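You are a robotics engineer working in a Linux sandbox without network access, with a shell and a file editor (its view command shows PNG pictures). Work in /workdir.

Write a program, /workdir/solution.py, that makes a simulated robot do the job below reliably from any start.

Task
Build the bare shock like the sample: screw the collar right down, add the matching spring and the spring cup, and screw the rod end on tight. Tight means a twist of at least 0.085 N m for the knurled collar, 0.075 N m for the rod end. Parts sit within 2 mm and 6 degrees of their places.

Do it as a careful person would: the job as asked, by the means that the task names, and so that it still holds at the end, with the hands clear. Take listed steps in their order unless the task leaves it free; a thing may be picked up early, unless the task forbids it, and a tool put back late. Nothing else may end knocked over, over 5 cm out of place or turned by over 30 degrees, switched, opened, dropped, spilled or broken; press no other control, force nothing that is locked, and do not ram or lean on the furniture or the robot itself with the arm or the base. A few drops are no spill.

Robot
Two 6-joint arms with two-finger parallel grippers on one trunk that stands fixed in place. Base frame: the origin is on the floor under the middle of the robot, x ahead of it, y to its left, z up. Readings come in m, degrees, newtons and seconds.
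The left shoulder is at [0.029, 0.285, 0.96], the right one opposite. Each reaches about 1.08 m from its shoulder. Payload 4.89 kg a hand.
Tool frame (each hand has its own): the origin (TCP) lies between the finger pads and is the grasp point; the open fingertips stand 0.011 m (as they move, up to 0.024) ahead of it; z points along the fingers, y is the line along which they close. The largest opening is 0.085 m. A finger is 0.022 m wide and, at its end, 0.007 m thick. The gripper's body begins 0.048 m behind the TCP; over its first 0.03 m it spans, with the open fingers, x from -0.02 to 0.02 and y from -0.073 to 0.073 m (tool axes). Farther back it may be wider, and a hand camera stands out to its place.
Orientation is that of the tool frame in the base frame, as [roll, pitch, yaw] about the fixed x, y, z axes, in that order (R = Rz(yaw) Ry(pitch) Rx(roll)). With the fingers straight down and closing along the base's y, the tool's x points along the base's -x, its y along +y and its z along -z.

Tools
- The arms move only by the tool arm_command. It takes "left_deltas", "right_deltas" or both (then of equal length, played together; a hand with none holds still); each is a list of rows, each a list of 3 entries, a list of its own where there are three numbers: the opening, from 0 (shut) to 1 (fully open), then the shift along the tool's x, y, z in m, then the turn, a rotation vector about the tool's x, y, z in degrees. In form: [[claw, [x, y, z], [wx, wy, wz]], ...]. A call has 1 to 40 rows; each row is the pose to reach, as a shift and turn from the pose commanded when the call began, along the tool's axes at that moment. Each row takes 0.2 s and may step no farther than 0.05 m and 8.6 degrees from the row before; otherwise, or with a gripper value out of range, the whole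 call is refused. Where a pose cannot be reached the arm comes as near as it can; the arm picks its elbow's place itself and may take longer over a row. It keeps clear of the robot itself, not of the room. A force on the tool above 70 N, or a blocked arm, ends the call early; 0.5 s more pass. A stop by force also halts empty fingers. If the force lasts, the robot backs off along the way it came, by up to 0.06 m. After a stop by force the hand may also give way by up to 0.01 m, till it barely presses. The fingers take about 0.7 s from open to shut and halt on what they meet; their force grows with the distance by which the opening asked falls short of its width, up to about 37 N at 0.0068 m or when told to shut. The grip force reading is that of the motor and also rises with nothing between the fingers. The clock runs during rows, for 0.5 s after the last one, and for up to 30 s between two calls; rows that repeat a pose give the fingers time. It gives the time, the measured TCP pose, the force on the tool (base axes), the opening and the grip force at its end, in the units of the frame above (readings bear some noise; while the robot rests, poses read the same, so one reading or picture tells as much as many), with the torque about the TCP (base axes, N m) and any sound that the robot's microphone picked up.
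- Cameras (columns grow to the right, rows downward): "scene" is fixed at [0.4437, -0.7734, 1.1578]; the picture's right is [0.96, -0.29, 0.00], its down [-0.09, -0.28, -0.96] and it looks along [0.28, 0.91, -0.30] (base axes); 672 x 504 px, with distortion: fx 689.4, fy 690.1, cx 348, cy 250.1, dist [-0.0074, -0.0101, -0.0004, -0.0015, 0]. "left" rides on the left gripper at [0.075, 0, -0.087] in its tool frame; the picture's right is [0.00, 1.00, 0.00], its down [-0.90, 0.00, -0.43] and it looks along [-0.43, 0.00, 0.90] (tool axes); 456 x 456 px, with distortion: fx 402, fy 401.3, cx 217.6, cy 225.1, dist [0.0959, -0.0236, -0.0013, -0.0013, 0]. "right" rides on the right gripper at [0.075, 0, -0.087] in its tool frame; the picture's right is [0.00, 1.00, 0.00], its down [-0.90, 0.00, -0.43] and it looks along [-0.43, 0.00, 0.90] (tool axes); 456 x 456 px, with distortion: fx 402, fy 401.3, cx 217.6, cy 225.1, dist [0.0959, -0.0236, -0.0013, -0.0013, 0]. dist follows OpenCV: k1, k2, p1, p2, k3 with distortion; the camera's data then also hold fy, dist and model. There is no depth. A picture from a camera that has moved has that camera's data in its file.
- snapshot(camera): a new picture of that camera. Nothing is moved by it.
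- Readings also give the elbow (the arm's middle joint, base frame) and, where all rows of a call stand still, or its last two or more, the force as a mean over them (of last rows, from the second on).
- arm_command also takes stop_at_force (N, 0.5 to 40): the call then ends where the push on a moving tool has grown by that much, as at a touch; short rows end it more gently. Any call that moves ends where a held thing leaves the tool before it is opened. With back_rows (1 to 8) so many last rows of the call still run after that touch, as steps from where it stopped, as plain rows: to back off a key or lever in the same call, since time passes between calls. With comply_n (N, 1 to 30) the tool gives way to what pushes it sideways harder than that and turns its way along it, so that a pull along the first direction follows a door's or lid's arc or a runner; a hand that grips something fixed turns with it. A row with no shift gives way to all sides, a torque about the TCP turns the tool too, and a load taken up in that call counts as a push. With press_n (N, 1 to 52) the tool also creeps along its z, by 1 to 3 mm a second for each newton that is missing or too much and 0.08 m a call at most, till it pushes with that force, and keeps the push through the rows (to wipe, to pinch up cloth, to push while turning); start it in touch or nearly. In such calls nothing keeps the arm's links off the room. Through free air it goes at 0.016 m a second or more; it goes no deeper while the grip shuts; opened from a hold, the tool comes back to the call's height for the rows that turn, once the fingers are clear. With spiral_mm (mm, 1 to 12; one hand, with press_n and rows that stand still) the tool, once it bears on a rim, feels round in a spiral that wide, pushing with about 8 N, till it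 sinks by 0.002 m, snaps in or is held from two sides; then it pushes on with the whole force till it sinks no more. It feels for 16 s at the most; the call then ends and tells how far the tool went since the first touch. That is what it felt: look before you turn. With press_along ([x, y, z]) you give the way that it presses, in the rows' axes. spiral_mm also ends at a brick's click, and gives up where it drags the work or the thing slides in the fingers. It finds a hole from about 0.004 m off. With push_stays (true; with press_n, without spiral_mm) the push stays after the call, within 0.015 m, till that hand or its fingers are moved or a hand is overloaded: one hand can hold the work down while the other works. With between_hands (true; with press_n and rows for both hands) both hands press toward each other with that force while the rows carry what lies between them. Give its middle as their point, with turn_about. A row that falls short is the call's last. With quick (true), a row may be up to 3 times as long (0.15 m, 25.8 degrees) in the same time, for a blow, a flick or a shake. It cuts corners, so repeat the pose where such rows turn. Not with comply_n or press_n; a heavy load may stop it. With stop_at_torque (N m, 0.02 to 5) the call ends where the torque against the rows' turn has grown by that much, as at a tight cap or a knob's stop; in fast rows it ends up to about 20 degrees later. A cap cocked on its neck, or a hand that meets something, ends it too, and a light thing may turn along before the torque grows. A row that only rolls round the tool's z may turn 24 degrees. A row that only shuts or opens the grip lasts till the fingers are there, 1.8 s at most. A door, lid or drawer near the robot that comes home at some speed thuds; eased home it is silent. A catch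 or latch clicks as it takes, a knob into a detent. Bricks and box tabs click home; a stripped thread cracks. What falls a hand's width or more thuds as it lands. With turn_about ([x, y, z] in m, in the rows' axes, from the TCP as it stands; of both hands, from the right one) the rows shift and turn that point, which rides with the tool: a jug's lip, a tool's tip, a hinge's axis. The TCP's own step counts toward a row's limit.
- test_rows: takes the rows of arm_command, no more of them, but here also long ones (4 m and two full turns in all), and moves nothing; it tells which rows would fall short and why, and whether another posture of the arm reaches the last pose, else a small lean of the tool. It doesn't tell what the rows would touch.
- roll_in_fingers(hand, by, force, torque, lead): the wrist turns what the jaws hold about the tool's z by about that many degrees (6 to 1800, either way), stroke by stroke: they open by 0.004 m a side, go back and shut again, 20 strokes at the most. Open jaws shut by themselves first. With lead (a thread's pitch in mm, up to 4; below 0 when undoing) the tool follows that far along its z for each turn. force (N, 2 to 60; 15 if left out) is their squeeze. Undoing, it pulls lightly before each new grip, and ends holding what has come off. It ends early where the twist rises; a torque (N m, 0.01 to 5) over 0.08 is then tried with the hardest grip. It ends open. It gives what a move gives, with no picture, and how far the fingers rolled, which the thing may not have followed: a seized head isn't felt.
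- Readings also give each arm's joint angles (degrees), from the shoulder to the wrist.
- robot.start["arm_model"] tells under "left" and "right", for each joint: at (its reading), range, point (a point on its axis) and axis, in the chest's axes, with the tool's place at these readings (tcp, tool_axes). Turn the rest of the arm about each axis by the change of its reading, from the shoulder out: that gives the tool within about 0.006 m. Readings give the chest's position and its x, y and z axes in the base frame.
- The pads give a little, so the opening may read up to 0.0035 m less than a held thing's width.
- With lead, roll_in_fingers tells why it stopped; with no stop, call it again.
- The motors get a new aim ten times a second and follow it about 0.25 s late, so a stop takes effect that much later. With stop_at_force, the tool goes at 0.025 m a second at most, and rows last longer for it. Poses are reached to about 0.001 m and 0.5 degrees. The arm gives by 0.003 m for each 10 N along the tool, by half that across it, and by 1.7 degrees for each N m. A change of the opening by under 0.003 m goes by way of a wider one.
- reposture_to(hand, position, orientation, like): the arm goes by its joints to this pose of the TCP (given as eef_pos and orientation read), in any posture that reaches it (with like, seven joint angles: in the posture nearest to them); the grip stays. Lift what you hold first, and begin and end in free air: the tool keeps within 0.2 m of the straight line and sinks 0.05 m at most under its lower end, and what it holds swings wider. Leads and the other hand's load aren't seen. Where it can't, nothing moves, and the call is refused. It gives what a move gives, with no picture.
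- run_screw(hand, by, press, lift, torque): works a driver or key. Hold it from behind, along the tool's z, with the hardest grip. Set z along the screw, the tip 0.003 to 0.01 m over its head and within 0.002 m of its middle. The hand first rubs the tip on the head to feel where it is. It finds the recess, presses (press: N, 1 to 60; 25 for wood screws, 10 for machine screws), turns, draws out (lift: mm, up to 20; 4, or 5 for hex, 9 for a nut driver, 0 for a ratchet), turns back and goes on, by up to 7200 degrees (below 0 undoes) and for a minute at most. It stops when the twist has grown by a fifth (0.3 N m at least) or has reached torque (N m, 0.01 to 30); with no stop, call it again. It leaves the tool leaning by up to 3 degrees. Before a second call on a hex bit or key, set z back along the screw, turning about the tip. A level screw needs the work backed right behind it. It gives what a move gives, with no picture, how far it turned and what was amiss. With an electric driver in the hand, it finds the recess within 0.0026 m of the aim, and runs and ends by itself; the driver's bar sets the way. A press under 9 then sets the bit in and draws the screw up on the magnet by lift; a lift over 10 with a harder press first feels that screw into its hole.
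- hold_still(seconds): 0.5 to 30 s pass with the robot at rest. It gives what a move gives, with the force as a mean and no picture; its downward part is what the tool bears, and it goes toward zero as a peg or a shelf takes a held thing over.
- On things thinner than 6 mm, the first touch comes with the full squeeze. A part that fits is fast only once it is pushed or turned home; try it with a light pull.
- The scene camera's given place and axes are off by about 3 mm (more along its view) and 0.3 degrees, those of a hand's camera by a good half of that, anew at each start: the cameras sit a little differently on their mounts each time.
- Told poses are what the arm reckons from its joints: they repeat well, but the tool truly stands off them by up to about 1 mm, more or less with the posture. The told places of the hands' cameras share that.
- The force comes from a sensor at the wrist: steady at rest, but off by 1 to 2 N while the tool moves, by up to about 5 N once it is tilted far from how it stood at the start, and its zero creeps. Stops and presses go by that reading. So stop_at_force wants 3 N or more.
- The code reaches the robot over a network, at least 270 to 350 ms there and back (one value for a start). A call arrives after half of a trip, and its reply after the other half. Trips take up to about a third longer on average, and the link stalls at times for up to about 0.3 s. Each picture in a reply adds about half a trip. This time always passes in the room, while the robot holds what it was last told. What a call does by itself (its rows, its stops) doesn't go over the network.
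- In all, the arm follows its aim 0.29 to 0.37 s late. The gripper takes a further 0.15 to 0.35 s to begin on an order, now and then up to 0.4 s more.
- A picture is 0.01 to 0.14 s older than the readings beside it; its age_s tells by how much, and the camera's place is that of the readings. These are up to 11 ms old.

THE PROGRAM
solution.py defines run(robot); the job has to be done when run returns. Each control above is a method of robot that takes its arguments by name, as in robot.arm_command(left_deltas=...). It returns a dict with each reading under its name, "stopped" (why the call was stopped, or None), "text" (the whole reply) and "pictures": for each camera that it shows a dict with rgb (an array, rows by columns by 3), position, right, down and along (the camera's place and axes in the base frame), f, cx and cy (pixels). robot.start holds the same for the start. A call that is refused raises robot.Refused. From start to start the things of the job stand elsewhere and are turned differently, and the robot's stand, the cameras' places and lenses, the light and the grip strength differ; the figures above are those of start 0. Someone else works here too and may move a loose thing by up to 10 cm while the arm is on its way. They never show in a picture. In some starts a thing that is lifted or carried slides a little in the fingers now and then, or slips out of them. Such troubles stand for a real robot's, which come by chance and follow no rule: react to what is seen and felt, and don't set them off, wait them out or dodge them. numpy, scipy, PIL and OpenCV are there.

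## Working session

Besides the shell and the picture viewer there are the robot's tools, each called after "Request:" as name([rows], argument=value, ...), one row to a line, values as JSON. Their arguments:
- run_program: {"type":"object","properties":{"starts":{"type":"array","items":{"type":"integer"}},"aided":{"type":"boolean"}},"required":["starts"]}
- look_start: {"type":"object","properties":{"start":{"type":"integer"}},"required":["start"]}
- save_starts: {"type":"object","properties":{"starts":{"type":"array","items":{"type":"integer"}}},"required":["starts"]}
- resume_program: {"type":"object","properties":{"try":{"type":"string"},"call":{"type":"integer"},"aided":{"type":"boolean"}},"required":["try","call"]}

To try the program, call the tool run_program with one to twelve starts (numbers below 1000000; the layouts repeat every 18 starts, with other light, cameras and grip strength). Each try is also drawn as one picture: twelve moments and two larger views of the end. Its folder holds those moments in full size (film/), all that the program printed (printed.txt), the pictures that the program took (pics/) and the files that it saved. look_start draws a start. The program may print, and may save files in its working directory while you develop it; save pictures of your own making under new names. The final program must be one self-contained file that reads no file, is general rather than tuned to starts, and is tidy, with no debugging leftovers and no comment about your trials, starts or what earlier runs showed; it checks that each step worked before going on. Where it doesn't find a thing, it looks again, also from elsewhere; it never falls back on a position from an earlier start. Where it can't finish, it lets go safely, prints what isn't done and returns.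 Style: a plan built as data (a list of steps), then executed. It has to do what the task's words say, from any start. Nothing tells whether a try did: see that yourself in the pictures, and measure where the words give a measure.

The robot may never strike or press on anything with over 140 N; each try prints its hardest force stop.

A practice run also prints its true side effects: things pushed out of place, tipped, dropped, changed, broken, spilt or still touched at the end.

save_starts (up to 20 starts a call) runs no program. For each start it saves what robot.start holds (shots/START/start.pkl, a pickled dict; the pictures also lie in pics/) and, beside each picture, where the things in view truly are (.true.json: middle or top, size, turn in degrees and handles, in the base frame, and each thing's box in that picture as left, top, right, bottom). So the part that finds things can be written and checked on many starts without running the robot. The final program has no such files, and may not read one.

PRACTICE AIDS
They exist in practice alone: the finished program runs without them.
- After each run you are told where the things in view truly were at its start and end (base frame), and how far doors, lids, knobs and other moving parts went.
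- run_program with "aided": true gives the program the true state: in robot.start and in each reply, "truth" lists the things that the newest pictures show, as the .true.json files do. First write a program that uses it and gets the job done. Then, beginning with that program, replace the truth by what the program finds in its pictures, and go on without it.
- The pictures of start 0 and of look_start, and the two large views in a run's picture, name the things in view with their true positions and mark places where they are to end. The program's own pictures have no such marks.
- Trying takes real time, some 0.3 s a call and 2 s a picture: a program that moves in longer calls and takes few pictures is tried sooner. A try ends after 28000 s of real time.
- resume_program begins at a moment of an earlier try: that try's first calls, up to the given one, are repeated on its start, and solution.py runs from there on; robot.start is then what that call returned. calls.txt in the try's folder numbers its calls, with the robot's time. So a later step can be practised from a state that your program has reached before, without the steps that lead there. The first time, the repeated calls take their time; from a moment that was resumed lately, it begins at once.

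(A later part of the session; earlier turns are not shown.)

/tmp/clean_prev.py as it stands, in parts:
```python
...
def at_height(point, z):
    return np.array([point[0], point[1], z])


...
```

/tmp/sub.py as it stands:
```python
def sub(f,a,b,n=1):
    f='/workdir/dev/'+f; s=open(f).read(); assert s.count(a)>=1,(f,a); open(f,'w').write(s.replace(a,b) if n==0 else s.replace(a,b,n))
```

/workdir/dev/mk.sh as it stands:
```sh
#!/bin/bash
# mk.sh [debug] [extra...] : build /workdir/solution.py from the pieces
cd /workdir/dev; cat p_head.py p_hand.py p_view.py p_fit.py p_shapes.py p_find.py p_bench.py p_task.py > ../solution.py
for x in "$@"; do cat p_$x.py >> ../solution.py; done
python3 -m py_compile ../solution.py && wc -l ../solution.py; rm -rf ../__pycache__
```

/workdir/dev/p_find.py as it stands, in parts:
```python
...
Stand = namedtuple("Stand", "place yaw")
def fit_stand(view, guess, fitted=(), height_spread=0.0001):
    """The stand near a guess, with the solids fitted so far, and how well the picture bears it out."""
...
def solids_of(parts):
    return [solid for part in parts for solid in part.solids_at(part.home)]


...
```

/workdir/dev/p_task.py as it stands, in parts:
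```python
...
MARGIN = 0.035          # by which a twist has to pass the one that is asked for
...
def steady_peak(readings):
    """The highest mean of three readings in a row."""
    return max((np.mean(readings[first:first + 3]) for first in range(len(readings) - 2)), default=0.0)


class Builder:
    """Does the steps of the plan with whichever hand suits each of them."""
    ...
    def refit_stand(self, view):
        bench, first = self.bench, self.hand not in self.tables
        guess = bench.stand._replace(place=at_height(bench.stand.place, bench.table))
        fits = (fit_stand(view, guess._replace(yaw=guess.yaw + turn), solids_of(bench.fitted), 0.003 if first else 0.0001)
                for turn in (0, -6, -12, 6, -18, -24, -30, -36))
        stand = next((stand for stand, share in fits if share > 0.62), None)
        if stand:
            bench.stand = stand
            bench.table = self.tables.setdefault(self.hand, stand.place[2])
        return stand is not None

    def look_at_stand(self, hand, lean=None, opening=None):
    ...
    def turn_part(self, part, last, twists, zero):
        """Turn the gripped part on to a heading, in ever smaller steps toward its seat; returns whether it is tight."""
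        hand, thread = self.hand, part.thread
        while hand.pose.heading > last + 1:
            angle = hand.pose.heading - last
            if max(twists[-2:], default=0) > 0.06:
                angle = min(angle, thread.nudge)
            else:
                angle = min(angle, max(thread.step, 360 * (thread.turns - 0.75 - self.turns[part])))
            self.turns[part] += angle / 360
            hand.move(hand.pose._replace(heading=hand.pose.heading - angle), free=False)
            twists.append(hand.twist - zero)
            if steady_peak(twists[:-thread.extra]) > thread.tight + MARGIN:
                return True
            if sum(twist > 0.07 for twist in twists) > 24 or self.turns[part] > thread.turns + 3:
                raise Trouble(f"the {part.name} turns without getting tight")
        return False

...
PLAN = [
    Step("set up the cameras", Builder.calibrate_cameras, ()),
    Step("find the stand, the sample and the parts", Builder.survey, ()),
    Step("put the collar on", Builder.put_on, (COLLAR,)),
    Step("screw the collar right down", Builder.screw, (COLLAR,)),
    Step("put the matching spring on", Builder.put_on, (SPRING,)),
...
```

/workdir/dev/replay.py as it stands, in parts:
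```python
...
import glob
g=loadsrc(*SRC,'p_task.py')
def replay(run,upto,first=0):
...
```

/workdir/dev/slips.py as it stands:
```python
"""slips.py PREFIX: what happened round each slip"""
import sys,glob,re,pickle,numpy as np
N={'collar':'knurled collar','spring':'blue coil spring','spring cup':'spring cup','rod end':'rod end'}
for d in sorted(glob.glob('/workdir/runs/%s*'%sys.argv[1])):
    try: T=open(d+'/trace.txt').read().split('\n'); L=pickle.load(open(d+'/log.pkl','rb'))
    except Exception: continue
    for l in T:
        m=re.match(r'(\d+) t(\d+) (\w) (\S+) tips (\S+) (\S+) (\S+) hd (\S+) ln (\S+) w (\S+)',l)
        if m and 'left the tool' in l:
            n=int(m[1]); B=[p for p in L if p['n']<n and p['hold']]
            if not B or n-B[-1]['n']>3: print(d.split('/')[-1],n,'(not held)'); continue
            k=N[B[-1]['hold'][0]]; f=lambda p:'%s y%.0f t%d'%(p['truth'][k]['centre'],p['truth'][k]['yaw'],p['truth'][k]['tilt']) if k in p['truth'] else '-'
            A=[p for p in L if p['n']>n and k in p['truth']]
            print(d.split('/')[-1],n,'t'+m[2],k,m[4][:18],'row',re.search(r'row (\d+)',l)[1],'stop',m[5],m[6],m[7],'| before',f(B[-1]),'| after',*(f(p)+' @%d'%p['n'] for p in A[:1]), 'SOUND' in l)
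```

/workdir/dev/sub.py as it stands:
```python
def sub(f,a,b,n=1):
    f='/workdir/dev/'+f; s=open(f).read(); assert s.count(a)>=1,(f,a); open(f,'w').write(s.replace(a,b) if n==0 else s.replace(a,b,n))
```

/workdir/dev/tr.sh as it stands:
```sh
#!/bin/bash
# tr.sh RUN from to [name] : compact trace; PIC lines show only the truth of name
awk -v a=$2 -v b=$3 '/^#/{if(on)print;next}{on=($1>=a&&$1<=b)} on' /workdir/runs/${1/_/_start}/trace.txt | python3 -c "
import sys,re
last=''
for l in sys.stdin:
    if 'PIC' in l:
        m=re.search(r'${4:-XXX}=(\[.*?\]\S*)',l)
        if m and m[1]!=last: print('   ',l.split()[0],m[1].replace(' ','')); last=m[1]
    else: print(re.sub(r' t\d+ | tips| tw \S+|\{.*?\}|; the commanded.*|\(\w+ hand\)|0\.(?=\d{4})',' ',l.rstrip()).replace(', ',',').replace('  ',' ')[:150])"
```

```bash
cd /workdir/dev; python3 - <<'E'
from sub import sub
sub('p_task.py','''        bench, first = self.bench, self.hand not in self.tables
        guess = bench.stand._replace(place=at_height(bench.stand.place, bench.table))
        fits = (fit_stand(view, guess._replace(yaw=guess.yaw + turn), solids_of(bench.fitted), 0.003 if first else 0.0001)
                for turn in (0, -6, -12, 6, -18, -24, -30, -36))
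        stand = next((stand for stand, share in fits if share > 0.62), None)
        if stand:
            bench.stand = stand
            bench.table = self.tables.setdefault(self.hand, stand.place[2])
        return stand is not None
''','''        """Measure the stand anew, which screwing may have turned a little; returns whether the picture shows it."""
        bench, spread = self.bench, 0.0001 if self.hand in self.tables else 0.003
        place, fits = at_height(bench.stand.place, bench.table), []
        for turn in (0, -6, -12, 6, -18, -24, -30, -36):
            fits.append(fit_stand(view, Stand(place, bench.stand.yaw + turn), solids_of(bench.fitted), spread))
            if fits[-1][1] > 0.62:
                break
        stand, share = max(fits, key=lambda fit: fit[1])
        if share > 0.55:
            bench.stand = stand
            bench.table = self.tables.setdefault(self.hand, stand.place[2])
        return share > 0.55
''')
E
./tr.sh 027_100 14 32 "knurled " | cut -c1-150; ./tr.sh 027_100 160 215 "rod end" | cut -c1-150; python3 slips.py 027; python3 rep.py 027
```

```text
14 r move<travel<look_at_part  8090 - 0606 8703 hd 25.5 ln 6.1 w 0360 F [0.0,0.5,-0.7] 
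15 r feel<descend<look_at_part  8094 - 0610 7958 hd 25.5 ln 6.1 w 0360 F [0.0,0.0,0.1]  
    16 [0.81,-0.061,0.744]/-164.0/0
17 r move<take<put_on  8096 - 0619 7958 hd 25.5 ln 6.1 w 0360 F [-0.3,0.3,0.0] 
18 r feel<descend<take  8094 - 0613 7426 hd 25.5 ln 6.1 w 0360 F [-0.2,-0.1,0.2]  
19 r grip<take<put_on  8093 - 0613 7425 hd 25.5 ln 5.6 w 0000 F [-0.1,-0.2,0.3] 
    20 [0.827,-0.113,0.744]/-175.0/0
## put the collar on: the collar is not between the fingers
21 r move<rise<let_go  8085 - 0608 8709 hd 25.5 ln 5.6 w 0000 F [0.1,-0.1,-0.8] 
22 r move<park<travel  4501 - 5251 9995 hd -0.1 ln 0.4 w 0000 F [0.5,0.0,-0.4] 
23 l move<travel<search  6499 1201 9595 hd -27.0 ln 9.8 w 0851 F [0.3,-0.4,-0.5] 
24 l move<travel<search  7702 1204 9612 hd 0.2 ln -0.1 w 0851 F [-0.3,-0.1,-0.2] 
26 l move<park<travel  4503 5256 1.0000 hd -0.1 ln 0.2 w 0851 F [-0.2,-1.1,0.1] 
27 r move<travel<search  6486 - 0694 9594 hd 30.8 ln 9.9 w 0851 F [-0.7,0.2,-0.2] 
28 r move<travel<search  7698 - 0707 9617 hd -0.1 ln -0.1 w 0851 F [-0.4,-0.2,-0.1] 
30 r move<travel<look_at_part  8269 - 1135 8713 hd 6.9 ln 6.0 w 0356 F [-0.6,0.4,0.0] 
31 r feel<descend<look_at_part  8269 - 1135 7961 hd 6.9 ln 6.0 w 0356 F [-0.3,-0.1,0.3]  
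160 l feel<descend<look_at_part  7593 - 0749 7953 hd -108.7 ln 2.2 w 0215 F [-0.4,-0.1,0.9]  
    161 [0.76,-0.075,0.752]/71.0/0
162 l move<take<put_on  7597 - 0734 7956 hd -107.7 ln 1.9 w 0215 F [-0.6,-0.4,0.3] 
163 l feel<descend<take  7599 - 0728 7441 hd -107.7 ln 2.2 w 0215 F [-0.1,0.2,0.3]  
164 l grip<take<put_on  7599 - 0728 7442 hd -107.7 ln 2.2 w 0109 F [0.0,-0.2,0.2] 
    165 [0.759,-0.074,0.752]/71.0/0
166 l move<carry<look_at_stand  8378 - 0108 8474 hd -52.4 ln 2.2 w 0000 F [-0.3,-0.4,0.2]  stopped in row 14 : the held thing left the tool 
## put the rod end on: the left hand was stopped: stopped in row 14 : the held thing left the tool 
167 l move<rise<let_go  8371 - 0101 8700 hd -52.9 ln 2.2 w 0000 F [-0.8,-0.6,-0.3] 
168 l move<travel<shock_shows  8396 0385 8701 hd -26.4 ln 26.0 w 0604 F [-0.7,-0.9,-0.1] 
    169 [0.791,-0.052,0.745]/-164.0/90
170 l move<travel<shock_shows  8351 0139 8708 hd 8.6 ln 26.3 w 0604 F [-1.1,0.8,0.0] 
172 l move<travel<shock_shows  8561 0544 8698 hd -61.2 ln 25.9 w 0604 F [-1.3,-0.8,-1.0] 
174 l move<travel<search  7698 1203 9605 hd -0.2 ln 0.1 w 0851 F [0.1,-0.1,0.1] 
176 l move<park<travel  4496 5245 1.0005 hd 0.0 ln -0.3 w 0851 F [-1.2,-0.1,0.1] 
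177 r move<travel<search  6503 - 0700 9590 hd 30.7 ln 9.8 w 0848 F [-0.8,0.6,0.2] 
178 r move<travel<search  7704 - 0704 9610 hd 0.1 ln 0.1 w 0848 F [-1.0,0.3,0.2] 
180 r move<travel<look_at_part  7909 - 0544 8709 hd 104.6 ln -0.0 w 0241 F [-0.4,0.1,0.3] 
182 r move<take<put_on  7919 - 0541 8714 hd 105.1 ln 29.9 w 0241 F [1.1,0.6,0.7] 
183 r feel<descend<take  7917 - 0546 7454 hd 105.0 ln 29.9 w 0241 F [1.4,0.0,0.8]  
184 r grip<take<put_on  7915 - 0547 7456 hd 105.5 ln 29.9 w 0135 F [0.9,-0.3,1.1] 
    185 [0.79,-0.052,0.746]/-164.0/93
186 r move<rise<travel  7917 - 0547 8710 hd 105.5 ln 29.9 w 0135 F [1.5,0.1,-0.2] 
    187 [0.791,-0.052,0.871]/-164.0/93
188 r move<travel<set_down  7741 - 0141 8711 hd 149.5 ln -60.0 w 0135 F [-3.8,-0.8,-1.3] 
    189 [0.774,-0.014,0.868]/-134.0/3
190 r feel<set_down<take  7737 - 0142 7546 hd 149.4 ln -60.0 w 0135 F [-3.8,-0.8,-0.2]  stopped in row 25 : the force on the tool changed by as much a
    191 [0.774,-0.014,0.752]/-134.0/3
192 r move<set_down<take  7737 - 0143 7556 hd 149.5 ln -59.9 w 0135 F [-4.0,-0.8,-1.5] 
    193 [0.774,-0.014,0.753]/-134.0/3
194 r grip<release<set_down  7737 - 0143 7556 hd 149.5 ln -59.9 w 0228 F [-4.1,-0.9,-1.6] 
195 r move<rise<set_down  7736 - 0142 8706 hd 149.5 ln -59.9 w 0231 F [-4.0,-0.5,-1.9] 
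196 r move<travel<search  7535 - 0147 9600 hd 0.1 ln 0.2 w 0851 F [-0.7,-0.2,0.4] 
    197 [0.773,-0.013,0.752]/-130.0/0
198 r move<travel<look_at_part  7725 - 0131 8715 hd 48.8 ln 6.1 w 0224 F [-0.5,0.7,0.3] 
199 r feel<descend<look_at_part  7728 - 0132 7956 hd 48.7 ln 6.1 w 0224 F [-0.7,0.3,0.4]  
201 r move<take<put_on  7728 - 0133 7957 hd 50.3 ln 6.1 w 0224 F [-0.3,0.6,0.5] 
202 r feel<descend<take  7726 - 0136 7452 hd 50.3 ln 6.1 w 0224 F [-0.6,0.2,0.4]  
203 r grip<take<put_on  7725 - 0136 7451 hd 50.8 ln 6.1 w 0109 F [-0.5,0.3,0.6] 
205 r move<carry<look_at_stand  8752 0198 8705 hd 28.5 ln 5.8 w 0109 F [-0.9,0.5,-0.4] 
    206 [0.876,0.02,0.877]/-152.0/0
208 r move<put_on  8753 0196 8412 hd 28.5 ln 5.9 w 0109 F [-0.9,0.4,0.6] 
    209 [0.876,0.02,0.848]/-152.0/0
210 r feel<push_home<put_on  8748 0196 8322 hd 28.2 ln 5.9 w 0109 F [-1.5,0.2,0.5]  stopped in row 8 : the force on the tool changed by as much as was
    211 [0.875,0.02,0.839]/-152.0/0
212 r grip<release<put_on  8748 0197 8322 hd 28.2 ln 5.9 w 0201 F [-0.8,0.3,0.1] 
213 r move<rise<travel  8749 0197 8707 hd 28.2 ln 5.9 w 0201 F [-0.5,0.6,-0.2] 
214 r move<travel<shock_shows  8407 0008 8709 hd 28.5 ln 26.1 w 0601 F [-1.0,1.1,-1.0] 
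027_start100 166 (not held)
== 027_start85 layout 13 ['The collar is down and tight: 0.137 N m after 4.0 turns.', 'The rod end is down and tight: 0.119 N m after 6.5 turns.', 'The shock is built.']
    screw r ln0 n=28 free 0.031+-0.008 max 0.04 Fz 4.4 last [0.01, 0.03, 0.12, 0.16, 0.13, 0.13, 0.17, 0.16] w 0.0248
    screw r ln0 n=34 free 0.053+-0.035 max 0.14 Fz 3.7 last [0.13, 0.13, 0.13, 0.14, 0.14, 0.1, 0.09, 0.08] w 0.0144
    stand yaw ['0', '0', '0', '0', '0', '0']
== 027_start92 layout 2 ['put the collar on: the collar does not go on', 'put the collar on: not everything that is needed can be seen', 'The collar is down and tight: 0.183 N m after 4.0 turns.', 'put the spring cup on: the stand is not where it was', 'screw the rod end tight: the stand cannot be measured', 'screw the rod end tight: the stand cannot be measured', 'screw the rod end tight: the stand cannot be measured', 'screw the rod end tight: the stand cannot be measured', 'screw the rod end tight: the stand cannot be measured', 'screw the rod end tight: the stand cannot be measured', 'screw the rod end tight: the stand cannot be measured', 'The rod end is down and tight: 0.124 N m after 6.4 turns.', 'The shock is built.']
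    spiral at call 28 0.7904
    screw l ln20 n=41 free 0.024+-0.016 max 0.05 Fz 6.5 last [0.08, 0.08, 0.04, 0.1, 0.19, 0.14, 0.15, 0.22] w 0.0248
    screw r ln8 n=47 free 0.047+-0.031 max 0.12 Fz 5.5 last [0.11, 0.14, 0.17, 0.12, 0.14, 0.12, 0.16, 0.17] w 0.0072
    stand yaw ['-82', '-79', '-79', '-79', '-79', '-79', '-79', '-79', '-79', '-79', '-79', '-79', '-79', '-79', '-79', '-79', '-79', '-79', '-79', '-79', '-79', '-79', '-76', '-76']
    in hand collar 22:[0,-1,-1] t0 23:[0,-1,-1] t0 25:[2,0,1] t3 27:[1,-1,5] t0 30:[1,0,5] t0 32:[1,0,5] t0 34:[1,0,6] t0 36:[2,0,5] t0 38:[1,0,5] t0 40:[43,-105,74] t0 41:[43,-105,74] t0 43:[89,-61,52] t0 44:[89,-61,52] t0 46:[-18,-112,105] t0 47:[-18,-112,105] t0 49:[-442,482,216] t0 51:[-255,-35,222] t0 53:[-123,-163,175] t0 54:[-123,-163,175] t0 56:[-439,-568,218] t0 58:[-188,-99,210] t0 60:[-121,27,174] t0 61:[-121,27,174] t0 63:[-441,483,214] t0 65:[-351,-213,237] t0 67:[-190,-314,175] t0 68:[-190,-314,175] t0 70:[-442,-566,216] t0 72:[-312,23,232] t0 74:[-190,157,177] t0 75:[-190,157,177] t0 77:[-231,-74,175] t0 78:[-231,-74,175] t0 80:[-441,480,219] t0 82:[-221,-130,217] t0 84:[-209,-83,173] t0 85:[-209,-83,173] t0 87:[-441,-569,213] t0 89:[-174,-10,205] t0 91:[-102,-22,176] t0 92:[-102,-22,176] t0 94:[-442,479,219] t0 96:[-243,72,222] t0 98:[-128,122,175] t0 99:[-128,122,175] t0 101:[-27,-149,175] t0 102:[-27,-149,175] t0
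== 027_start100 layout 10 ['put the collar on: the collar is not between the fingers', 'The collar is down and tight: 0.159 N m after 4.0 turns.', 'put the rod end on: the left hand was stopped: stopped in row 14 (left hand): the held thing left the tool;', 'The rod end is down and tight: 0.169 N m after 6.4 turns.', 'The shock is built.']
    screw l ln0 n=30 free 0.030+-0.015 max 0.06 Fz 6.6 last [0.13, 0.12, 0.09, 0.17, 0.21, 0.17, 0.1, 0.18] w 0.0248
    screw r ln8 n=47 free 0.034+-0.028 max 0.10 Fz 5.0 last [0.1, 0.13, 0.13, 0.18, 0.15, 0.16, 0.18, 0.18] w 0.0073
    stand yaw ['0', '0', '0', '0', '0', '0', '0', '0', '-3']
    in hand rod end 187:[-2,0,1] t93 189:[-3,0,1] t3 191:[-2,0,1] t3 193:[-2,0,1] t3
== 027_start102 layout 12 ['The collar is down and tight: 0.244 N m after 4.0 turns.', 'The rod end is down and tight: 0.148 N m after 6.4 turns.', 'The shock is built.']
    screw r ln12 n=38 free 0.033+-0.017 max 0.07 Fz 5.1 last [0.05, 0.05, 0.05, 0.16, 0.23, 0.27, 0.21, 0.26] w 0.0248
    screw r ln16 n=52 free 0.044+-0.024 max 0.12 Fz 4.6 last [0.11, 0.13, 0.1, 0.14, 0.18, 0.12, 0.13, 0.17] w 0.0072
    stand yaw ['0', '0', '0', '0', '0', '-9']
== 027_start108 layout 0 ['The collar is down and tight: 0.222 N m after 4.0 turns.', 'The rod end is down and tight: 0.155 N m after 6.4 turns.', 'The shock is built.']
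    screw r ln0 n=29 free 0.012+-0.018 max 0.03 Fz 7.5 last [0.01, 0.06, 0.12, 0.11, 0.13, 0.2, 0.26, 0.2] w 0.0248
    screw r ln0 n=36 free 0.030+-0.030 max 0.10 Fz 3.6 last [0.12, 0.1, 0.1, 0.16, 0.17, 0.12, 0.16, 0.16] w 0.0131
    stand yaw ['0', '0', '0', '0', '0', '-4']
== 027_start109 layout 1 ['The collar is down and tight: 0.219 N m after 4.1 turns.', 'The rod end is down and tight: 0.185 N m after 6.5 turns.', 'The shock is built.']
    screw r ln0 n=30 free 0.048+-0.016 max 0.08 Fz 3.9 last [0.14, 0.08, 0.15, 0.15, 0.22, 0.25, 0.25, 0.29] w 0.0247
    screw r ln-0 n=35 free 0.067+-0.038 max 0.14 Fz 4.1 last [0.15, 0.17, 0.13, 0.17, 0.19, 0.21, 0.19, 0.25] w 0.0132
    stand yaw ['0', '-1', '-1', '-1', '-1', '-7']
== 027_start110 layout 2 ['The collar is down and tight: 0.133 N m after 4.1 turns.', 'The rod end is down and tight: 0.117 N m after 6.4 turns.', 'The shock is built.']
    screw l ln0 n=34 free 0.019+-0.034 max 0.12 Fz 1.1 last [0.04, 0.04, 0.11, 0.13, 0.11, 0.12, 0.04, 0.08] w 0.0248
    screw l ln0 n=34 free 0.025+-0.032 max 0.09 Fz 2.2 last [0.09, 0.07, 0.13, 0.1, 0.08, 0.06, 0.04, 0.0] w 0.0144
    stand yaw ['0', '0', '0', '0', '0', '0']
== 027_start111 layout 3 ['The collar is down and tight: 0.143 N m after 4.0 turns.', 'The rod end is down and tight: 0.131 N m after 6.4 turns.', 'The shock is built.']
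    screw r ln0 n=29 free 0.002+-0.015 max 0.03 Fz 6.6 last [0.07, 0.07, 0.12, 0.11, 0.13, 0.13, 0.14, 0.06] w 0.0247
    screw r ln-0 n=32 free 0.003+-0.033 max 0.07 Fz 2.8 last [0.09, 0.08, 0.1, 0.09, 0.1, 0.13, 0.09, 0.09] w 0.0144
    stand yaw ['0', '0', '0', '0', '0', '-1']
== 027_start112 layout 4 ['The collar is down and tight: 0.197 N m after 4.0 turns.', 'The rod end is down and tight: 0.151 N m after 6.4 turns.', 'The shock is built.']
    screw l ln0 n=29 free 0.009+-0.009 max 0.03 Fz 6.6 last [0.02, 0.08, 0.11, 0.1, 0.15, 0.14, 0.21, 0.22] w 0.0248
    screw l ln-0 n=31 free 0.016+-0.030 max 0.09 Fz 3.3 last [0.11, 0.11, 0.11, 0.12, 0.13, 0.13, 0.13, 0.15] w 0.0132
    stand yaw ['0', '0', '0', '0', '0', '0']
== 027_start113 layout 5 ['The collar is down and tight: 0.143 N m after 4.0 turns.', 'The rod end is down and tight: 0.156 N m after 6.4 turns.', 'The shock is built.']
    screw l ln-0 n=29 free 0.024+-0.008 max 0.04 Fz 4.1 last [0.04, 0.11, 0.15, 0.12, 0.18, 0.15, 0.11, 0.1] w 0.0248
    screw r ln8 n=49 free 0.027+-0.025 max 0.08 Fz 3.5 last [0.12, 0.09, 0.12, 0.13, 0.12, 0.16, 0.12, 0.18] w 0.0071
    stand yaw ['0', '0', '0', '0', '0', '-3']
```

```bash
cd /workdir/dev; cat turn.py; python3 turn.py 027; ./tr.sh 027_110 84 100 | head -30; grep -E "^(22[6-9]|2[34][0-9]) " /workdir/runs/027_start110/trace.txt | grep -v PIC | cut -c1-120
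```

```text
"""turn.py PREFIX...: true turn of collar / rod end between being put on and the last look, with the last twists"""
import sys,glob,re,pickle,numpy as np
for pre in sys.argv[1:]:
  for d in sorted(glob.glob('/workdir/runs/%s*'%pre)):
    try: L=pickle.load(open(d+'/log.pkl','rb')); T=open(d+'/trace.txt').read().split('\n')
    except Exception: continue
    o=d.split('/')[-1]
    for nm,key in (('knurled collar','collar'),('rod end','rod end')):
        P=[p for p in L if nm in p['truth'] and 'shock stand' in p['truth'] and not p['hold'] and np.hypot(*(np.array(p['truth'][nm]['centre'])-p['truth']['shock stand']['centre'])[:2])<.004]
        if len(P)<2: continue
        rel=lambda p:p['truth'][nm]['yaw']-p['truth']['shock stand']['yaw']
        o+='  %s z %.3f->%.3f turn %.0f stand %.0f'%(key,P[0]['truth'][nm]['centre'][2],P[-1]['truth'][nm]['centre'][2],(rel(P[0])-rel(P[-1])+90)%360-90,P[-1]['truth']['shock stand']['yaw']+90)
    print(o)
027_start100  collar z 0.785->0.780 turn 0 stand -3  rod end z 0.839->0.835 turn 145 stand -3
027_start102  collar z 0.785->0.780 turn 0 stand -9  rod end z 0.839->0.835 turn 149 stand -9
027_start108  collar z 0.785->0.780 turn 0 stand -4  rod end z 0.839->0.835 turn 153 stand -4
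027_start109  collar z 0.785->0.780 turn -1 stand -7  rod end z 0.839->0.835 turn 167 stand -7
027_start110  collar z 0.785->0.780 turn 0 stand 0  rod end z 0.839->0.835 turn 114 stand 0
027_start111  collar z 0.785->0.780 turn -1 stand -1  rod end z 0.839->0.835 turn 133 stand -1
027_start112  collar z 0.785->0.780 turn 0 stand 0  rod end z 0.839->0.835 turn 153 stand 0
027_start113  collar z 0.785->0.780 turn -1 stand -3  rod end z 0.839->0.835 turn 138 stand -3
027_start85  collar z 0.785->0.780 turn -1 stand 0  rod end z 0.839->0.835 turn 122 stand 0
027_start92  collar z 0.785->0.780 turn 3 stand -76  rod end z 0.839->0.835 turn 138 stand -76
84 l move<turn_part<screw  8759 0699 7751 hd -15.5 ln -0.1 w 0248 F [-1.3,0.1,5.6] 
85 l move<turn_part<screw  8760 0699 7750 hd -19.8 ln -0.0 w 0248 F [-1.9,-0.1,5.2] 
86 l move<turn_part<screw  8762 0699 7747 hd -23.5 ln 0.1 w 0248 F [-1.7,-0.5,4.4] 
87 l move<turn_part<screw  8765 0697 7745 hd -27.6 ln 0.3 w 0248 F [-0.5,0.1,4.4] 
88 l move<turn_part<screw  8768 0694 7743 hd -31.6 ln -0.0 w 0248 F [-1.1,0.0,4.7] 
89 l move<turn_part<screw  8763 0696 7741 hd -35.8 ln 0.2 w 0248 F [-1.2,0.0,3.7] 
90 l move<turn_part<screw  8763 0697 7731 hd -50.7 ln 0.0 w 0248 F [-0.6,-0.1,3.8] 
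91 l move<turn_part<screw  8763 0698 7729 hd -54.5 ln -0.0 w 0248 F [-0.6,-0.5,1.8] 
92 l move<turn_part<screw  8763 0698 7728 hd -58.5 ln -0.1 w 0248 F [-0.5,-0.3,2.6] 
93 l move<turn_part<screw  8762 0697 7727 hd -62.5 ln -0.0 w 0248 F [-0.7,-0.5,1.9] 
94 l move<turn_part<screw  8763 0695 7723 hd -66.9 ln 0.4 w 0248 F [-0.6,0.4,1.1] 
95 l move<turn_part<screw  8763 0696 7720 hd -70.6 ln 0.4 w 0248 F [0.1,0.3,0.2] 
96 l move<screw  8760 0697 7727 hd -70.7 ln 0.3 w 0248 F [-0.5,-0.2,-1.7] 
97 l grip<screw  8765 0698 7765 hd -70.7 ln 0.1 w 0347 F [-0.4,0.1,-0.6] 
98 l move<rise<travel  8763 0697 8690 hd -70.7 ln 0.1 w 0347 F [-0.3,-0.4,-1.0] 
99 l move<travel<shock_shows  8388 0859 8699 hd -23.5 ln 25.7 w 0600 F [0.2,0.3,0.9] 
## The collar is down and tight: 0.133 N m after 4.1 turns.
226 t463 l grip<screw tips 0.8757 0.0705 0.8354 hd 119.0 ln -0.0 w 0.0128 F [1.1, 0.0, -0.8] tw -0.000  
227 t464 l move<screw tips 0.8758 0.0705 0.8353 hd 119.0 ln -0.0 w 0.0128 F [-0.5, 0.7, 5.1] tw 0.030  
228 t466 l move<turn_part<screw tips 0.8761 0.0706 0.8351 hd 89.3 ln -0.3 w 0.0128 F [1.0, 2.3, 5.8] tw 0.030  
229 t468 l move<turn_part<screw tips 0.8762 0.0707 0.8349 hd 59.6 ln 0.1 w 0.0128 F [1.1, 2.1, 5.3] tw 0.050  
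230 t470 l move<turn_part<screw tips 0.8763 0.0706 0.8347 hd 51.9 ln 0.1 w 0.0131 F [1.7, 1.9, 3.4] tw 0.020  
231 t471 l move<turn_part<screw tips 0.8763 0.0705 0.8347 hd 44.5 ln 0.1 w 0.0131 F [1.4, 1.7, 3.5] tw 0.039  
232 t474 l move<turn_part<screw tips 0.8762 0.0702 0.8346 hd 14.5 ln 0.1 w 0.0131 F [3.1, 0.3, 3.6] tw 0.090  
233 t475 l move<turn_part<screw tips 0.8763 0.0702 0.8344 hd 6.9 ln 0.1 w 0.0131 F [2.5, -1.0, 3.5] tw 0.089  
234 t476 l move<turn_part<screw tips 0.8762 0.0700 0.8344 hd -0.5 ln 0.1 w 0.0131 F [-0.1, -0.4, 3.3] tw 0.059  
235 t478 l move<turn_part<screw tips 0.8760 0.0698 0.8343 hd -8.1 ln 0.1 w 0.0131 F [0.4, -0.1, 4.0] tw 0.050  
236 t479 l move<turn_part<screw tips 0.8760 0.0698 0.8343 hd -15.7 ln 0.1 w 0.0131 F [0.0, -0.2, 3.2] tw 0.060  
237 t481 l move<turn_part<screw tips 0.8759 0.0697 0.8342 hd -23.1 ln 0.2 w 0.0131 F [0.4, -0.3, 3.7] tw 0.091  
238 t482 l move<turn_part<screw tips 0.8759 0.0697 0.8341 hd -30.7 ln 0.2 w 0.0131 F [0.8, 0.0, 3.5] tw 0.090  
239 t484 l move<turn_part<screw tips 0.8759 0.0697 0.8339 hd -38.1 ln 0.3 w 0.0131 F [-0.5, -0.3, 3.6] tw 0.070  
240 t485 l move<turn_part<screw tips 0.8758 0.0697 0.8339 hd -45.5 ln 0.4 w 0.0136 F [0.6, -0.5, 2.4] tw 0.131  
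241 t487 l move<turn_part<screw tips 0.8758 0.0698 0.8337 hd -52.9 ln 0.4 w 0.0136 F [1.1, -0.4, 1.6] tw 0.101  
242 t488 l move<turn_part<screw tips 0.8757 0.0698 0.8335 hd -60.6 ln 0.4 w 0.0144 F [0.0, 0.2, 2.0] tw 0.079  
243 t490 l move<turn_part<screw tips 0.8756 0.0698 0.8333 hd -67.9 ln 0.4 w 0.0144 F [0.1, 0.5, 2.7] tw 0.060  
244 t491 l move<turn_part<screw tips 0.8756 0.0698 0.8329 hd -75.7 ln 0.3 w 0.0147 F [0.8, -0.3, 2.3] tw 0.040  
245 t492 l move<turn_part<screw tips 0.8757 0.0698 0.8327 hd -83.3 ln 0.3 w 0.0144 F [0.8, 0.4, 1.7] tw 0.000  
246 t494 l move<screw tips 0.8757 0.0699 0.8328 hd -83.4 ln 0.3 w 0.0144 F [0.2, 0.2, -2.3] tw -0.010  
247 t496 l grip<screw tips 0.8759 0.0697 0.8361 hd -83.3 ln 0.4 w 0.0208 F [0.2, 0.5, -0.4] tw -0.040  
248 t497 l move<rise<travel tips 0.8757 0.0699 0.8691 hd -83.3 ln 0.3 w 0.0208 F [-0.4, -0.1, -0.7] tw -0.020  
249 t500 l move<travel<shock_shows tips 0.8388 0.0858 0.8697 hd -23.5 ln 26.0 w 0.0600 F [-0.2, 0.5, 1.0] tw -0.040  
```

```bash
cd /workdir/dev; python3 - <<'E'
from sub import sub
sub('p_task.py','''            if steady_peak(twists[:-thread.extra]) > thread.tight + MARGIN:
                return True
            if sum(twist > 0.07 for twist in twists) > 24 or self.turns[part] > thread.turns + 3:
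                raise Trouble''','''            slipping = sum(twist > 0.07 for twist in twists) > 24 or self.turns[part] > thread.turns + 3
            if steady_peak(twists[:-thread.extra]) > thread.tight + (MARGIN / 3 if slipping else MARGIN):
                return True
            if slipping:
                raise Trouble''')
E
cat > p_x1.py <<'E'


# ================= practice only: each part's first push seems to end 3 mm short
_put_on = Builder.put_on
_done = set()
def put_on(self, part):
    if part in _done: return _put_on(self, part)
    _done.add(part); part.seat -= 0.003
    try: _put_on(self, part)
    finally: part.seat += 0.003
PLAN[:] = [s._replace(action=put_on) if s.action is _put_on else s for s in PLAN]
E
./mk.sh debug x1
```

```text
1342 ../solution.py
```

Request:
run_program(starts=[108,112,102], aided=true)

```text
start 108: the program ran to its end; ended at 844 s after 417 calls; force stops 0; side effects: none; picture: runs/028_start108/film.png
truly, at the start (base frame, m): blue coil spring middle [0.749, -0.038, 0.756], turned -113.0 degrees; spring cup middle [0.715, -0.083, 0.745], turned -104.0 degrees; knurled collar middle [0.851, -0.106, 0.744], turned -81.0 degrees; rod end middle [0.749, -0.149, 0.752], turned 161.0 degrees; left tow shackle middle [0.772, -0.36, 0.827], turned to 0.0 degrees (shut 0.0, open 100.0); left front truck wheel middle [0.704, -0.456, 0.793], turned to 0.0 degrees (shut 0.0, open 360.0); yellow coil spring middle [0.737, 0.058, 0.756], turned -20.0 degrees; right tow shackle middle [0.828, -0.36, 0.827], turned to 0.0 degrees (shut 0.0, open 100.0); sample shock middle [0.826, 0.105, 0.794], turned -90.0 degrees; sandpaper sheet middle [0.783, -0.296, 0.741], its own corners [[0.806, -0.244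, 0.74], [0.727, -0.286, 0.74], [0.76, -0.348, 0.74], [0.839, -0.306, 0.74]], 100% lying open; temperature dial middle [0.862, -0.302, 0.816], turned to 0.0 degrees (shut 0.0, open 240.0); soldering station switch middle [0.844, -0.254, 0.762], turned to -12.0 degrees (shut -12.0, open 12.0); shock stand middle [0.826, -0.03, 0.785], turned -90.0 degrees; model truck middle [0.8, -0.609, 0.834], turned -90.0 degrees; truck body shell middle [0.8, -0.633, 0.892], turned -90.0 degrees; soldering station middle [0.967, -0.299, 0.794], turned -90.0 degrees
truly, at the end (base frame, m): blue coil spring middle [0.828, -0.031, 0.8], turned -118.0 degrees; spring cup middle [0.827, -0.031, 0.818], turned -109.0 degrees; knurled collar middle [0.827, -0.031, 0.78], turned -153.0 degrees; rod end middle [0.827, -0.031, 0.835], turned 51.0 degrees; left front truck wheel middle [0.704, -0.456, 0.793], turned to 0.0 degrees (shut 0.0, open 360.0); truck body shell middle [0.8, -0.633, 0.892], turned -90.0 degrees; model truck middle [0.8, -0.609, 0.834], turned -90.0 degrees; small screw middle [0.747, -0.618, 0.742], turned -70.0 degrees; left rear truck wheel middle [0.704, -0.781, 0.793], turned to 0.0 degrees (shut 0.0, open 360.0); long nose pliers middle [0.726, -0.717, 0.744], turned -90.0 degrees
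truly, parts that move: left tow shackle turns from 0 (shut) to 100 (open) degrees: 0 at the start, 0 to 0 on the way, 0 at the end; left front truck wheel turns from 0 (shut) to 360 (open) degrees: 0 at the start, 0 to 0 on the way, 0 at the end; right tow shackle turns from 0 (shut) to 100 (open) degrees: 0 at the start, 0 to 0 on the way, 0 at the end; temperature dial turns from 0 (shut) to 240 (open) degrees: 0 at the start, 0 to 0 on the way, 0 at the end; soldering station switch turns from -12 (shut) to 12 (open) degrees: -12 at the start, -12 to -12 on the way, -12 at the end; left rear truck wheel turns from 0 (shut) to 360 (open) degrees: 0 at the start, 0 to 0 on the way, 0 at the end; throttle lever slides from -22 (shut) to 22 (open) mm: -0 at the start, -0 to -0 on the way, -0 at the end; transmitter power switch turns from -12 (shut) to 12 (open) degrees: -12 at the start, -12 to -12 on the way, -12 at the end
[32] put the collar on: the collar does not go on
[143] The collar is down and tight: 0.238 N m after 4.1 turns.
[164] put the matching spring on: the spring does not go on
[227] put the spring cup on: the spring cup does not go on
[288] put the rod end on: the rod end does not go on
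[416] The rod end is down and tight: 0.162 N m after 6.4 turns.
[417] The shock is built.

start 112: the program ran to its end; ended at 787 s after 394 calls; force stops 0; side effects: none; picture: runs/028_start112/film.png
truly, at the start (base frame, m): blue coil spring middle [0.783, 0.086, 0.756], turned -70.0 degrees; spring cup middle [0.765, 0.01, 0.745], turned -160.0 degrees; knurled collar middle [0.91, -0.046, 0.744], turned -60.0 degrees; rod end middle [0.81, -0.033, 0.752], turned 144.0 degrees; yellow coil spring middle [0.787, 0.158, 0.756], turned -20.0 degrees; sample shock middle [0.876, 0.205, 0.794], turned -90.0 degrees; left tow shackle middle [0.822, -0.26, 0.827], turned to 0.0 degrees (shut 0.0, open 100.0); left front truck wheel middle [0.754, -0.356, 0.793], turned to 0.0 degrees (shut 0.0, open 360.0); left steering knuckle middle [0.78, -0.353, 0.795], turned to 0.0 degrees (shut -14.0, open 14.0); tie rod middle [0.838, -0.323, 0.806], slid to 0.0 (shut -0.008, open 0.008); right tow shackle middle [0.878, -0.26, 0.827], turned to 0.0 degrees (shut 0.0, open 100.0); shock stand middle [0.876, 0.07, 0.785], turned -90.0 degrees
truly, at the end (base frame, m): blue coil spring middle [0.878, 0.073, 0.8], turned -65.0 degrees; spring cup middle [0.878, 0.072, 0.818], turned -149.0 degrees; knurled collar middle [0.878, 0.072, 0.78], turned -49.0 degrees; rod end middle [0.878, 0.072, 0.835], turned 24.0 degrees; left rear truck wheel middle [0.754, -0.681, 0.793], turned to 0.0 degrees (shut 0.0, open 360.0); left front truck wheel middle [0.754, -0.356, 0.793], turned to 0.0 degrees (shut 0.0, open 360.0); truck body shell middle [0.85, -0.533, 0.892], turned -90.0 degrees; long nose pliers middle [0.776, -0.617, 0.744], turned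 -90.0 degrees; left steering knuckle middle [0.78, -0.353, 0.795], turned to 0.0 degrees (shut -14.0, open 14.0); small screw middle [0.797, -0.518, 0.742], turned -70.0 degrees
truly, parts that move: left tow shackle turns from 0 (shut) to 100 (open) degrees: 0 at the start, 0 to 0 on the way, 0 at the end; left front truck wheel turns from 0 (shut) to 360 (open) degrees: 0 at the start, 0 to 0 on the way, 0 at the end; left steering knuckle turns from -14 (shut) to 14 (open) degrees: 0 at the start, 0 to 0 on the way, 0 at the end; tie rod slides from -8 (shut) to 8 (open) mm: 0 at the start, 0 to 0 on the way, 0 at the end; right tow shackle turns from 0 (shut) to 100 (open) degrees: 0 at the start, 0 to 0 on the way, 0 at the end; left rear truck wheel turns from 0 (shut) to 360 (open) degrees: 0 at the start, 0 to 0 on the way, 0 at the end; transmitter power switch turns from -12 (shut) to 12 (open) degrees: -12 at the start, -12 to -12 on the way, -12 at the end; throttle lever slides from -22 (shut) to 22 (open) mm: -0 at the start, -0 to -0 on the way, -0 at the end
[32] put the collar on: the collar does not go on
[145] The collar is down and tight: 0.174 N m after 4.0 turns.
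[164] put the matching spring on: the spring does not go on
[219] put the spring cup on: the spring cup does not go on
[274] put the rod end on: the rod end does not go on
[393] The rod end is down and tight: 0.146 N m after 6.4 turns.
[394] The shock is built.

start 102: the program ran to its end; ended at 1307 s after 640 calls; force stops 0; side effects: none; picture: runs/028_start102/film.png
truly, at the start (base frame, m): blue coil spring middle [0.81, -0.119, 0.756], turned 12.0 degrees; spring cup middle [0.857, 0.008, 0.745], turned -79.0 degrees; knurled collar middle [0.857, -0.107, 0.744], turned 124.0 degrees; rod end middle [0.798, -0.044, 0.752], turned 71.0 degrees; yellow coil spring middle [0.837, 0.058, 0.756], turned -20.0 degrees; left tow shackle middle [0.872, -0.36, 0.827], turned to 0.0 degrees (shut 0.0, open 100.0)
truly, at the end (base frame, m): blue coil spring middle [0.925, -0.031, 0.8], turned 11.0 degrees; spring cup middle [0.925, -0.031, 0.818], turned -24.0 degrees; knurled collar middle [0.925, -0.031, 0.78], turned 120.0 degrees; rod end middle [0.925, -0.031, 0.835], turned -117.0 degrees; left front truck wheel middle [0.804, -0.456, 0.793], turned to 0.0 degrees (shut 0.0, open 360.0)
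truly, parts that move: left tow shackle turns from 0 (shut) to 100 (open) degrees: 0 at the start, 0 to 0 on the way, 0 at the end; left front truck wheel turns from 0 (shut) to 360 (open) degrees: 0 at the start, 0 to 0 on the way, 0 at the end; throttle lever slides from -22 (shut) to 22 (open) mm: -0 at the start, -0 to -0 on the way, -0 at the end; transmitter power switch turns from -12 (shut) to 12 (open) degrees: -12 at the start, -12 to -12 on the way, -12 at the end; steering wheel turns from -35 (shut) to 35 (open) degrees: -0 at the start, -0 to -0 on the way, -0 at the end; temperature dial turns from 0 (shut) to 240 (open) degrees: 0 at the start, 0 to 0 on the way, 0 at the end; right tow shackle turns from 0 (shut) to 100 (open) degrees: 0 at the start, 0 to 0 on the way, 0 at the end; soldering station switch turns from -12 (shut) to 12 (open) degrees: -12 at the start, -12 to -12 on the way, -12 at the end
[32] put the collar on: the collar does not go on
[210] The collar is down and tight: 0.239 N m after 4.0 turns.
[227] put the matching spring on: the spring does not go on
[290] put the spring cup on: the spring cup does not go on
[353] put the rod end on: the rod end does not go on
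[387] put the rod end on: the right hand was stopped: stopped in row 13 (right hand): the held thing left the tool; the commanded pose is now the measured one
[639] The rod end is down and tight: 0.156 N m after 6.4 turns.
[640] The shock is built.
```

```bash
cd /workdir/dev; for r in 108 112 102; do echo == $r; grep -E "comes_free|set_down<let_go|^##" /workdir/runs/028_start$r/trace.txt | grep -v PIC | cut -c1-125 | head -24; done; python3 turn.py 028
```

```text
== 108
## put the collar on: the collar does not go on
33 t72 r move<comes_free<let_go tips 0.8256 -0.0313 0.7930 hd 26.2 ln 0.5 w 0.0248 F [-1.2, -0.7, 0.0] tw -0.041  
39 t85 r feel<set_down<let_go tips 0.8520 -0.1078 0.7428 hd 96.5 ln -0.2 w 0.0248 F [0.3, -0.6, 0.8] tw -0.010 {'stop_at_forc
41 t87 r move<set_down<let_go tips 0.8519 -0.1076 0.7439 hd 96.5 ln -0.2 w 0.0248 F [0.4, -0.1, -0.3] tw -0.010  
## The collar is down and tight: 0.238 N m after 4.1 turns.
## put the matching spring on: the spring does not go on
165 t339 r move<comes_free<let_go tips 0.8232 -0.0320 0.8064 hd 27.1 ln 0.6 w 0.0200 F [1.1, -0.3, -1.0] tw -0.021  
171 t350 r feel<set_down<let_go tips 0.7481 -0.0392 0.7551 hd 28.8 ln -0.0 w 0.0200 F [0.3, -0.2, 0.5] tw 0.010 {'stop_at_for
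173 t352 r move<set_down<let_go tips 0.7479 -0.0391 0.7560 hd 28.8 ln 0.2 w 0.0200 F [0.1, 0.5, -0.4] tw 0.000  
## put the spring cup on: the spring cup does not go on
228 t462 r move<comes_free<let_go tips 0.8247 -0.0323 0.8254 hd 27.0 ln 0.6 w 0.0228 F [1.0, 0.4, -0.6] tw -0.010  
234 t473 r feel<set_down<let_go tips 0.7148 -0.0841 0.7448 hd 27.0 ln -0.3 w 0.0228 F [0.7, 0.3, 0.7] tw -0.010 {'stop_at_for
236 t475 r move<set_down<let_go tips 0.7148 -0.0843 0.7459 hd 27.0 ln -0.3 w 0.0228 F [0.5, 0.4, -0.3] tw -0.000  
## put the rod end on: the rod end does not go on
289 t581 r move<comes_free<let_go tips 0.8245 -0.0328 0.8415 hd 26.8 ln 0.5 w 0.0108 F [0.5, 0.7, -0.1] tw -0.020  
295 t593 r feel<set_down<let_go tips 0.7496 -0.1501 0.7464 hd -21.9 ln 0.1 w 0.0108 F [0.4, 0.9, 0.9] tw -0.010 {'stop_at_for
297 t595 r move<set_down<let_go tips 0.7496 -0.1500 0.7477 hd -21.9 ln 0.1 w 0.0108 F [0.4, 0.9, -0.2] tw -0.010  
## The rod end is down and tight: 0.162 N m after 6.4 turns.
## The shock is built.
== 112
## put the collar on: the collar does not go on
33 t71 r move<comes_free<let_go tips 0.8760 0.0694 0.7926 hd 31.1 ln 14.4 w 0.0248 F [-2.4, -0.1, 1.1] tw -0.015  
39 t84 r feel<set_down<let_go tips 0.9102 -0.0471 0.7427 hd 83.7 ln 13.9 w 0.0248 F [0.0, -0.2, 0.9] tw -0.003 {'stop_at_forc
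41 t86 r move<set_down<let_go tips 0.9100 -0.0470 0.7436 hd 83.7 ln 13.9 w 0.0248 F [0.0, -0.1, 0.5] tw -0.014  
## The collar is down and tight: 0.174 N m after 4.0 turns.
## put the matching spring on: the spring does not go on
165 t339 l move<comes_free<let_go tips 0.8746 0.0702 0.8058 hd -23.0 ln 0.3 w 0.0199 F [0.0, 0.3, -0.3] tw -0.040  
171 t350 l feel<set_down<let_go tips 0.7819 0.0865 0.7538 hd -24.9 ln 0.1 w 0.0199 F [0.5, 0.2, 0.8] tw 0.000 {'stop_at_force
173 t352 l move<set_down<let_go tips 0.7820 0.0861 0.7548 hd -24.9 ln 0.1 w 0.0199 F [0.2, 0.2, 0.2] tw 0.000  
## put the spring cup on: the spring cup does not go on
220 t446 l move<comes_free<let_go tips 0.8761 0.0699 0.8242 hd -24.1 ln 0.5 w 0.0228 F [0.3, 0.3, -0.5] tw -0.009  
226 t457 l feel<set_down<let_go tips 0.7653 0.0097 0.7439 hd -30.0 ln 0.1 w 0.0228 F [0.7, 0.2, 0.9] tw -0.010 {'stop_at_forc
228 t459 l move<set_down<let_go tips 0.7652 0.0096 0.7451 hd -30.0 ln 0.1 w 0.0228 F [0.2, 0.3, 0.1] tw -0.020  
## put the rod end on: the rod end does not go on
275 t548 l move<comes_free<let_go tips 0.8786 0.0726 0.8393 hd -23.1 ln -0.3 w 0.0108 F [0.4, 0.1, -0.2] tw -0.010  
281 t559 l feel<set_down<let_go tips 0.8099 -0.0330 0.7442 hd -40.2 ln 0.2 w 0.0108 F [0.6, 0.6, 1.1] tw 0.010 {'stop_at_forc
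283 t561 l move<set_down<let_go tips 0.8097 -0.0329 0.7452 hd -40.2 ln 0.2 w 0.0108 F [0.4, 0.5, 0.3] tw -0.010  
## The rod end is down and tight: 0.146 N m after 6.4 turns.
## The shock is built.
== 102
## put the collar on: the collar does not go on
33 t71 r move<comes_free<let_go tips 0.9239 -0.0302 0.7921 hd 24.2 ln 12.9 w 0.0248 F [-3.1, -1.4, 0.8] tw -0.013  
39 t83 r feel<set_down<let_go tips 0.8560 -0.1070 0.7417 hd 21.6 ln 12.4 w 0.0248 F [0.1, -1.5, 1.2] tw 0.025 {'stop_at_force
41 t85 r move<set_down<let_go tips 0.8558 -0.1066 0.7429 hd 21.6 ln 12.4 w 0.0248 F [-0.1, -1.7, 0.0] tw 0.030  
## The collar is down and tight: 0.239 N m after 4.0 turns.
## put the matching spring on: the spring does not go on
228 t464 r move<comes_free<let_go tips 0.9229 -0.0307 0.8060 hd 24.4 ln 10.1 w 0.0200 F [0.3, -1.6, 0.3] tw 0.007  
234 t475 r feel<set_down<let_go tips 0.8093 -0.1196 0.7542 hd 21.9 ln 10.3 w 0.0200 F [0.5, -1.0, 0.8] tw 0.016 {'stop_at_for
236 t477 r move<set_down<let_go tips 0.8096 -0.1197 0.7553 hd 21.9 ln 10.3 w 0.0200 F [0.3, -1.0, 0.2] tw 0.018  
## put the spring cup on: the spring cup does not go on
291 t590 r move<comes_free<let_go tips 0.9233 -0.0307 0.8242 hd 24.1 ln 10.6 w 0.0227 F [0.7, -1.5, -0.2] tw 0.002  
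297 t602 r feel<set_down<let_go tips 0.8576 0.0081 0.7436 hd 28.3 ln 10.1 w 0.0227 F [0.7, -0.5, 0.9] tw 0.022 {'stop_at_forc
299 t604 r move<set_down<let_go tips 0.8573 0.0082 0.7448 hd 28.3 ln 10.1 w 0.0227 F [0.6, -1.1, -0.3] tw 0.024  
## put the rod end on: the rod end does not go on
354 t712 r move<comes_free<let_go tips 0.9230 -0.0314 0.8391 hd 24.1 ln 11.0 w 0.0108 F [0.2, -0.8, 0.7] tw 0.022  
360 t724 r feel<set_down<let_go tips 0.7968 -0.0443 0.7468 hd 73.6 ln 9.9 w 0.0108 F [0.5, -0.8, 0.7] tw 0.012 {'stop_at_forc
362 t725 r move<set_down<let_go tips 0.7966 -0.0446 0.7479 hd 73.6 ln 9.9 w 0.0108 F [0.3, -0.3, -0.5] tw 0.011  
## put the rod end on: the right hand was stopped: stopped in row 13 (right hand): the held thing left the tool; the commande
## The rod end is down and tight: 0.156 N m after 6.4 turns.
## The shock is built.
028_start102  collar z 0.785->0.780 turn -1 stand -7  rod end z 0.839->0.835 turn 142 stand -7
028_start108  collar z 0.785->0.780 turn 0 stand -3  rod end z 0.839->0.835 turn 154 stand -3
028_start112  collar z 0.785->0.780 turn 0 stand 5  rod end z 0.839->0.835 turn 138 stand 5
```

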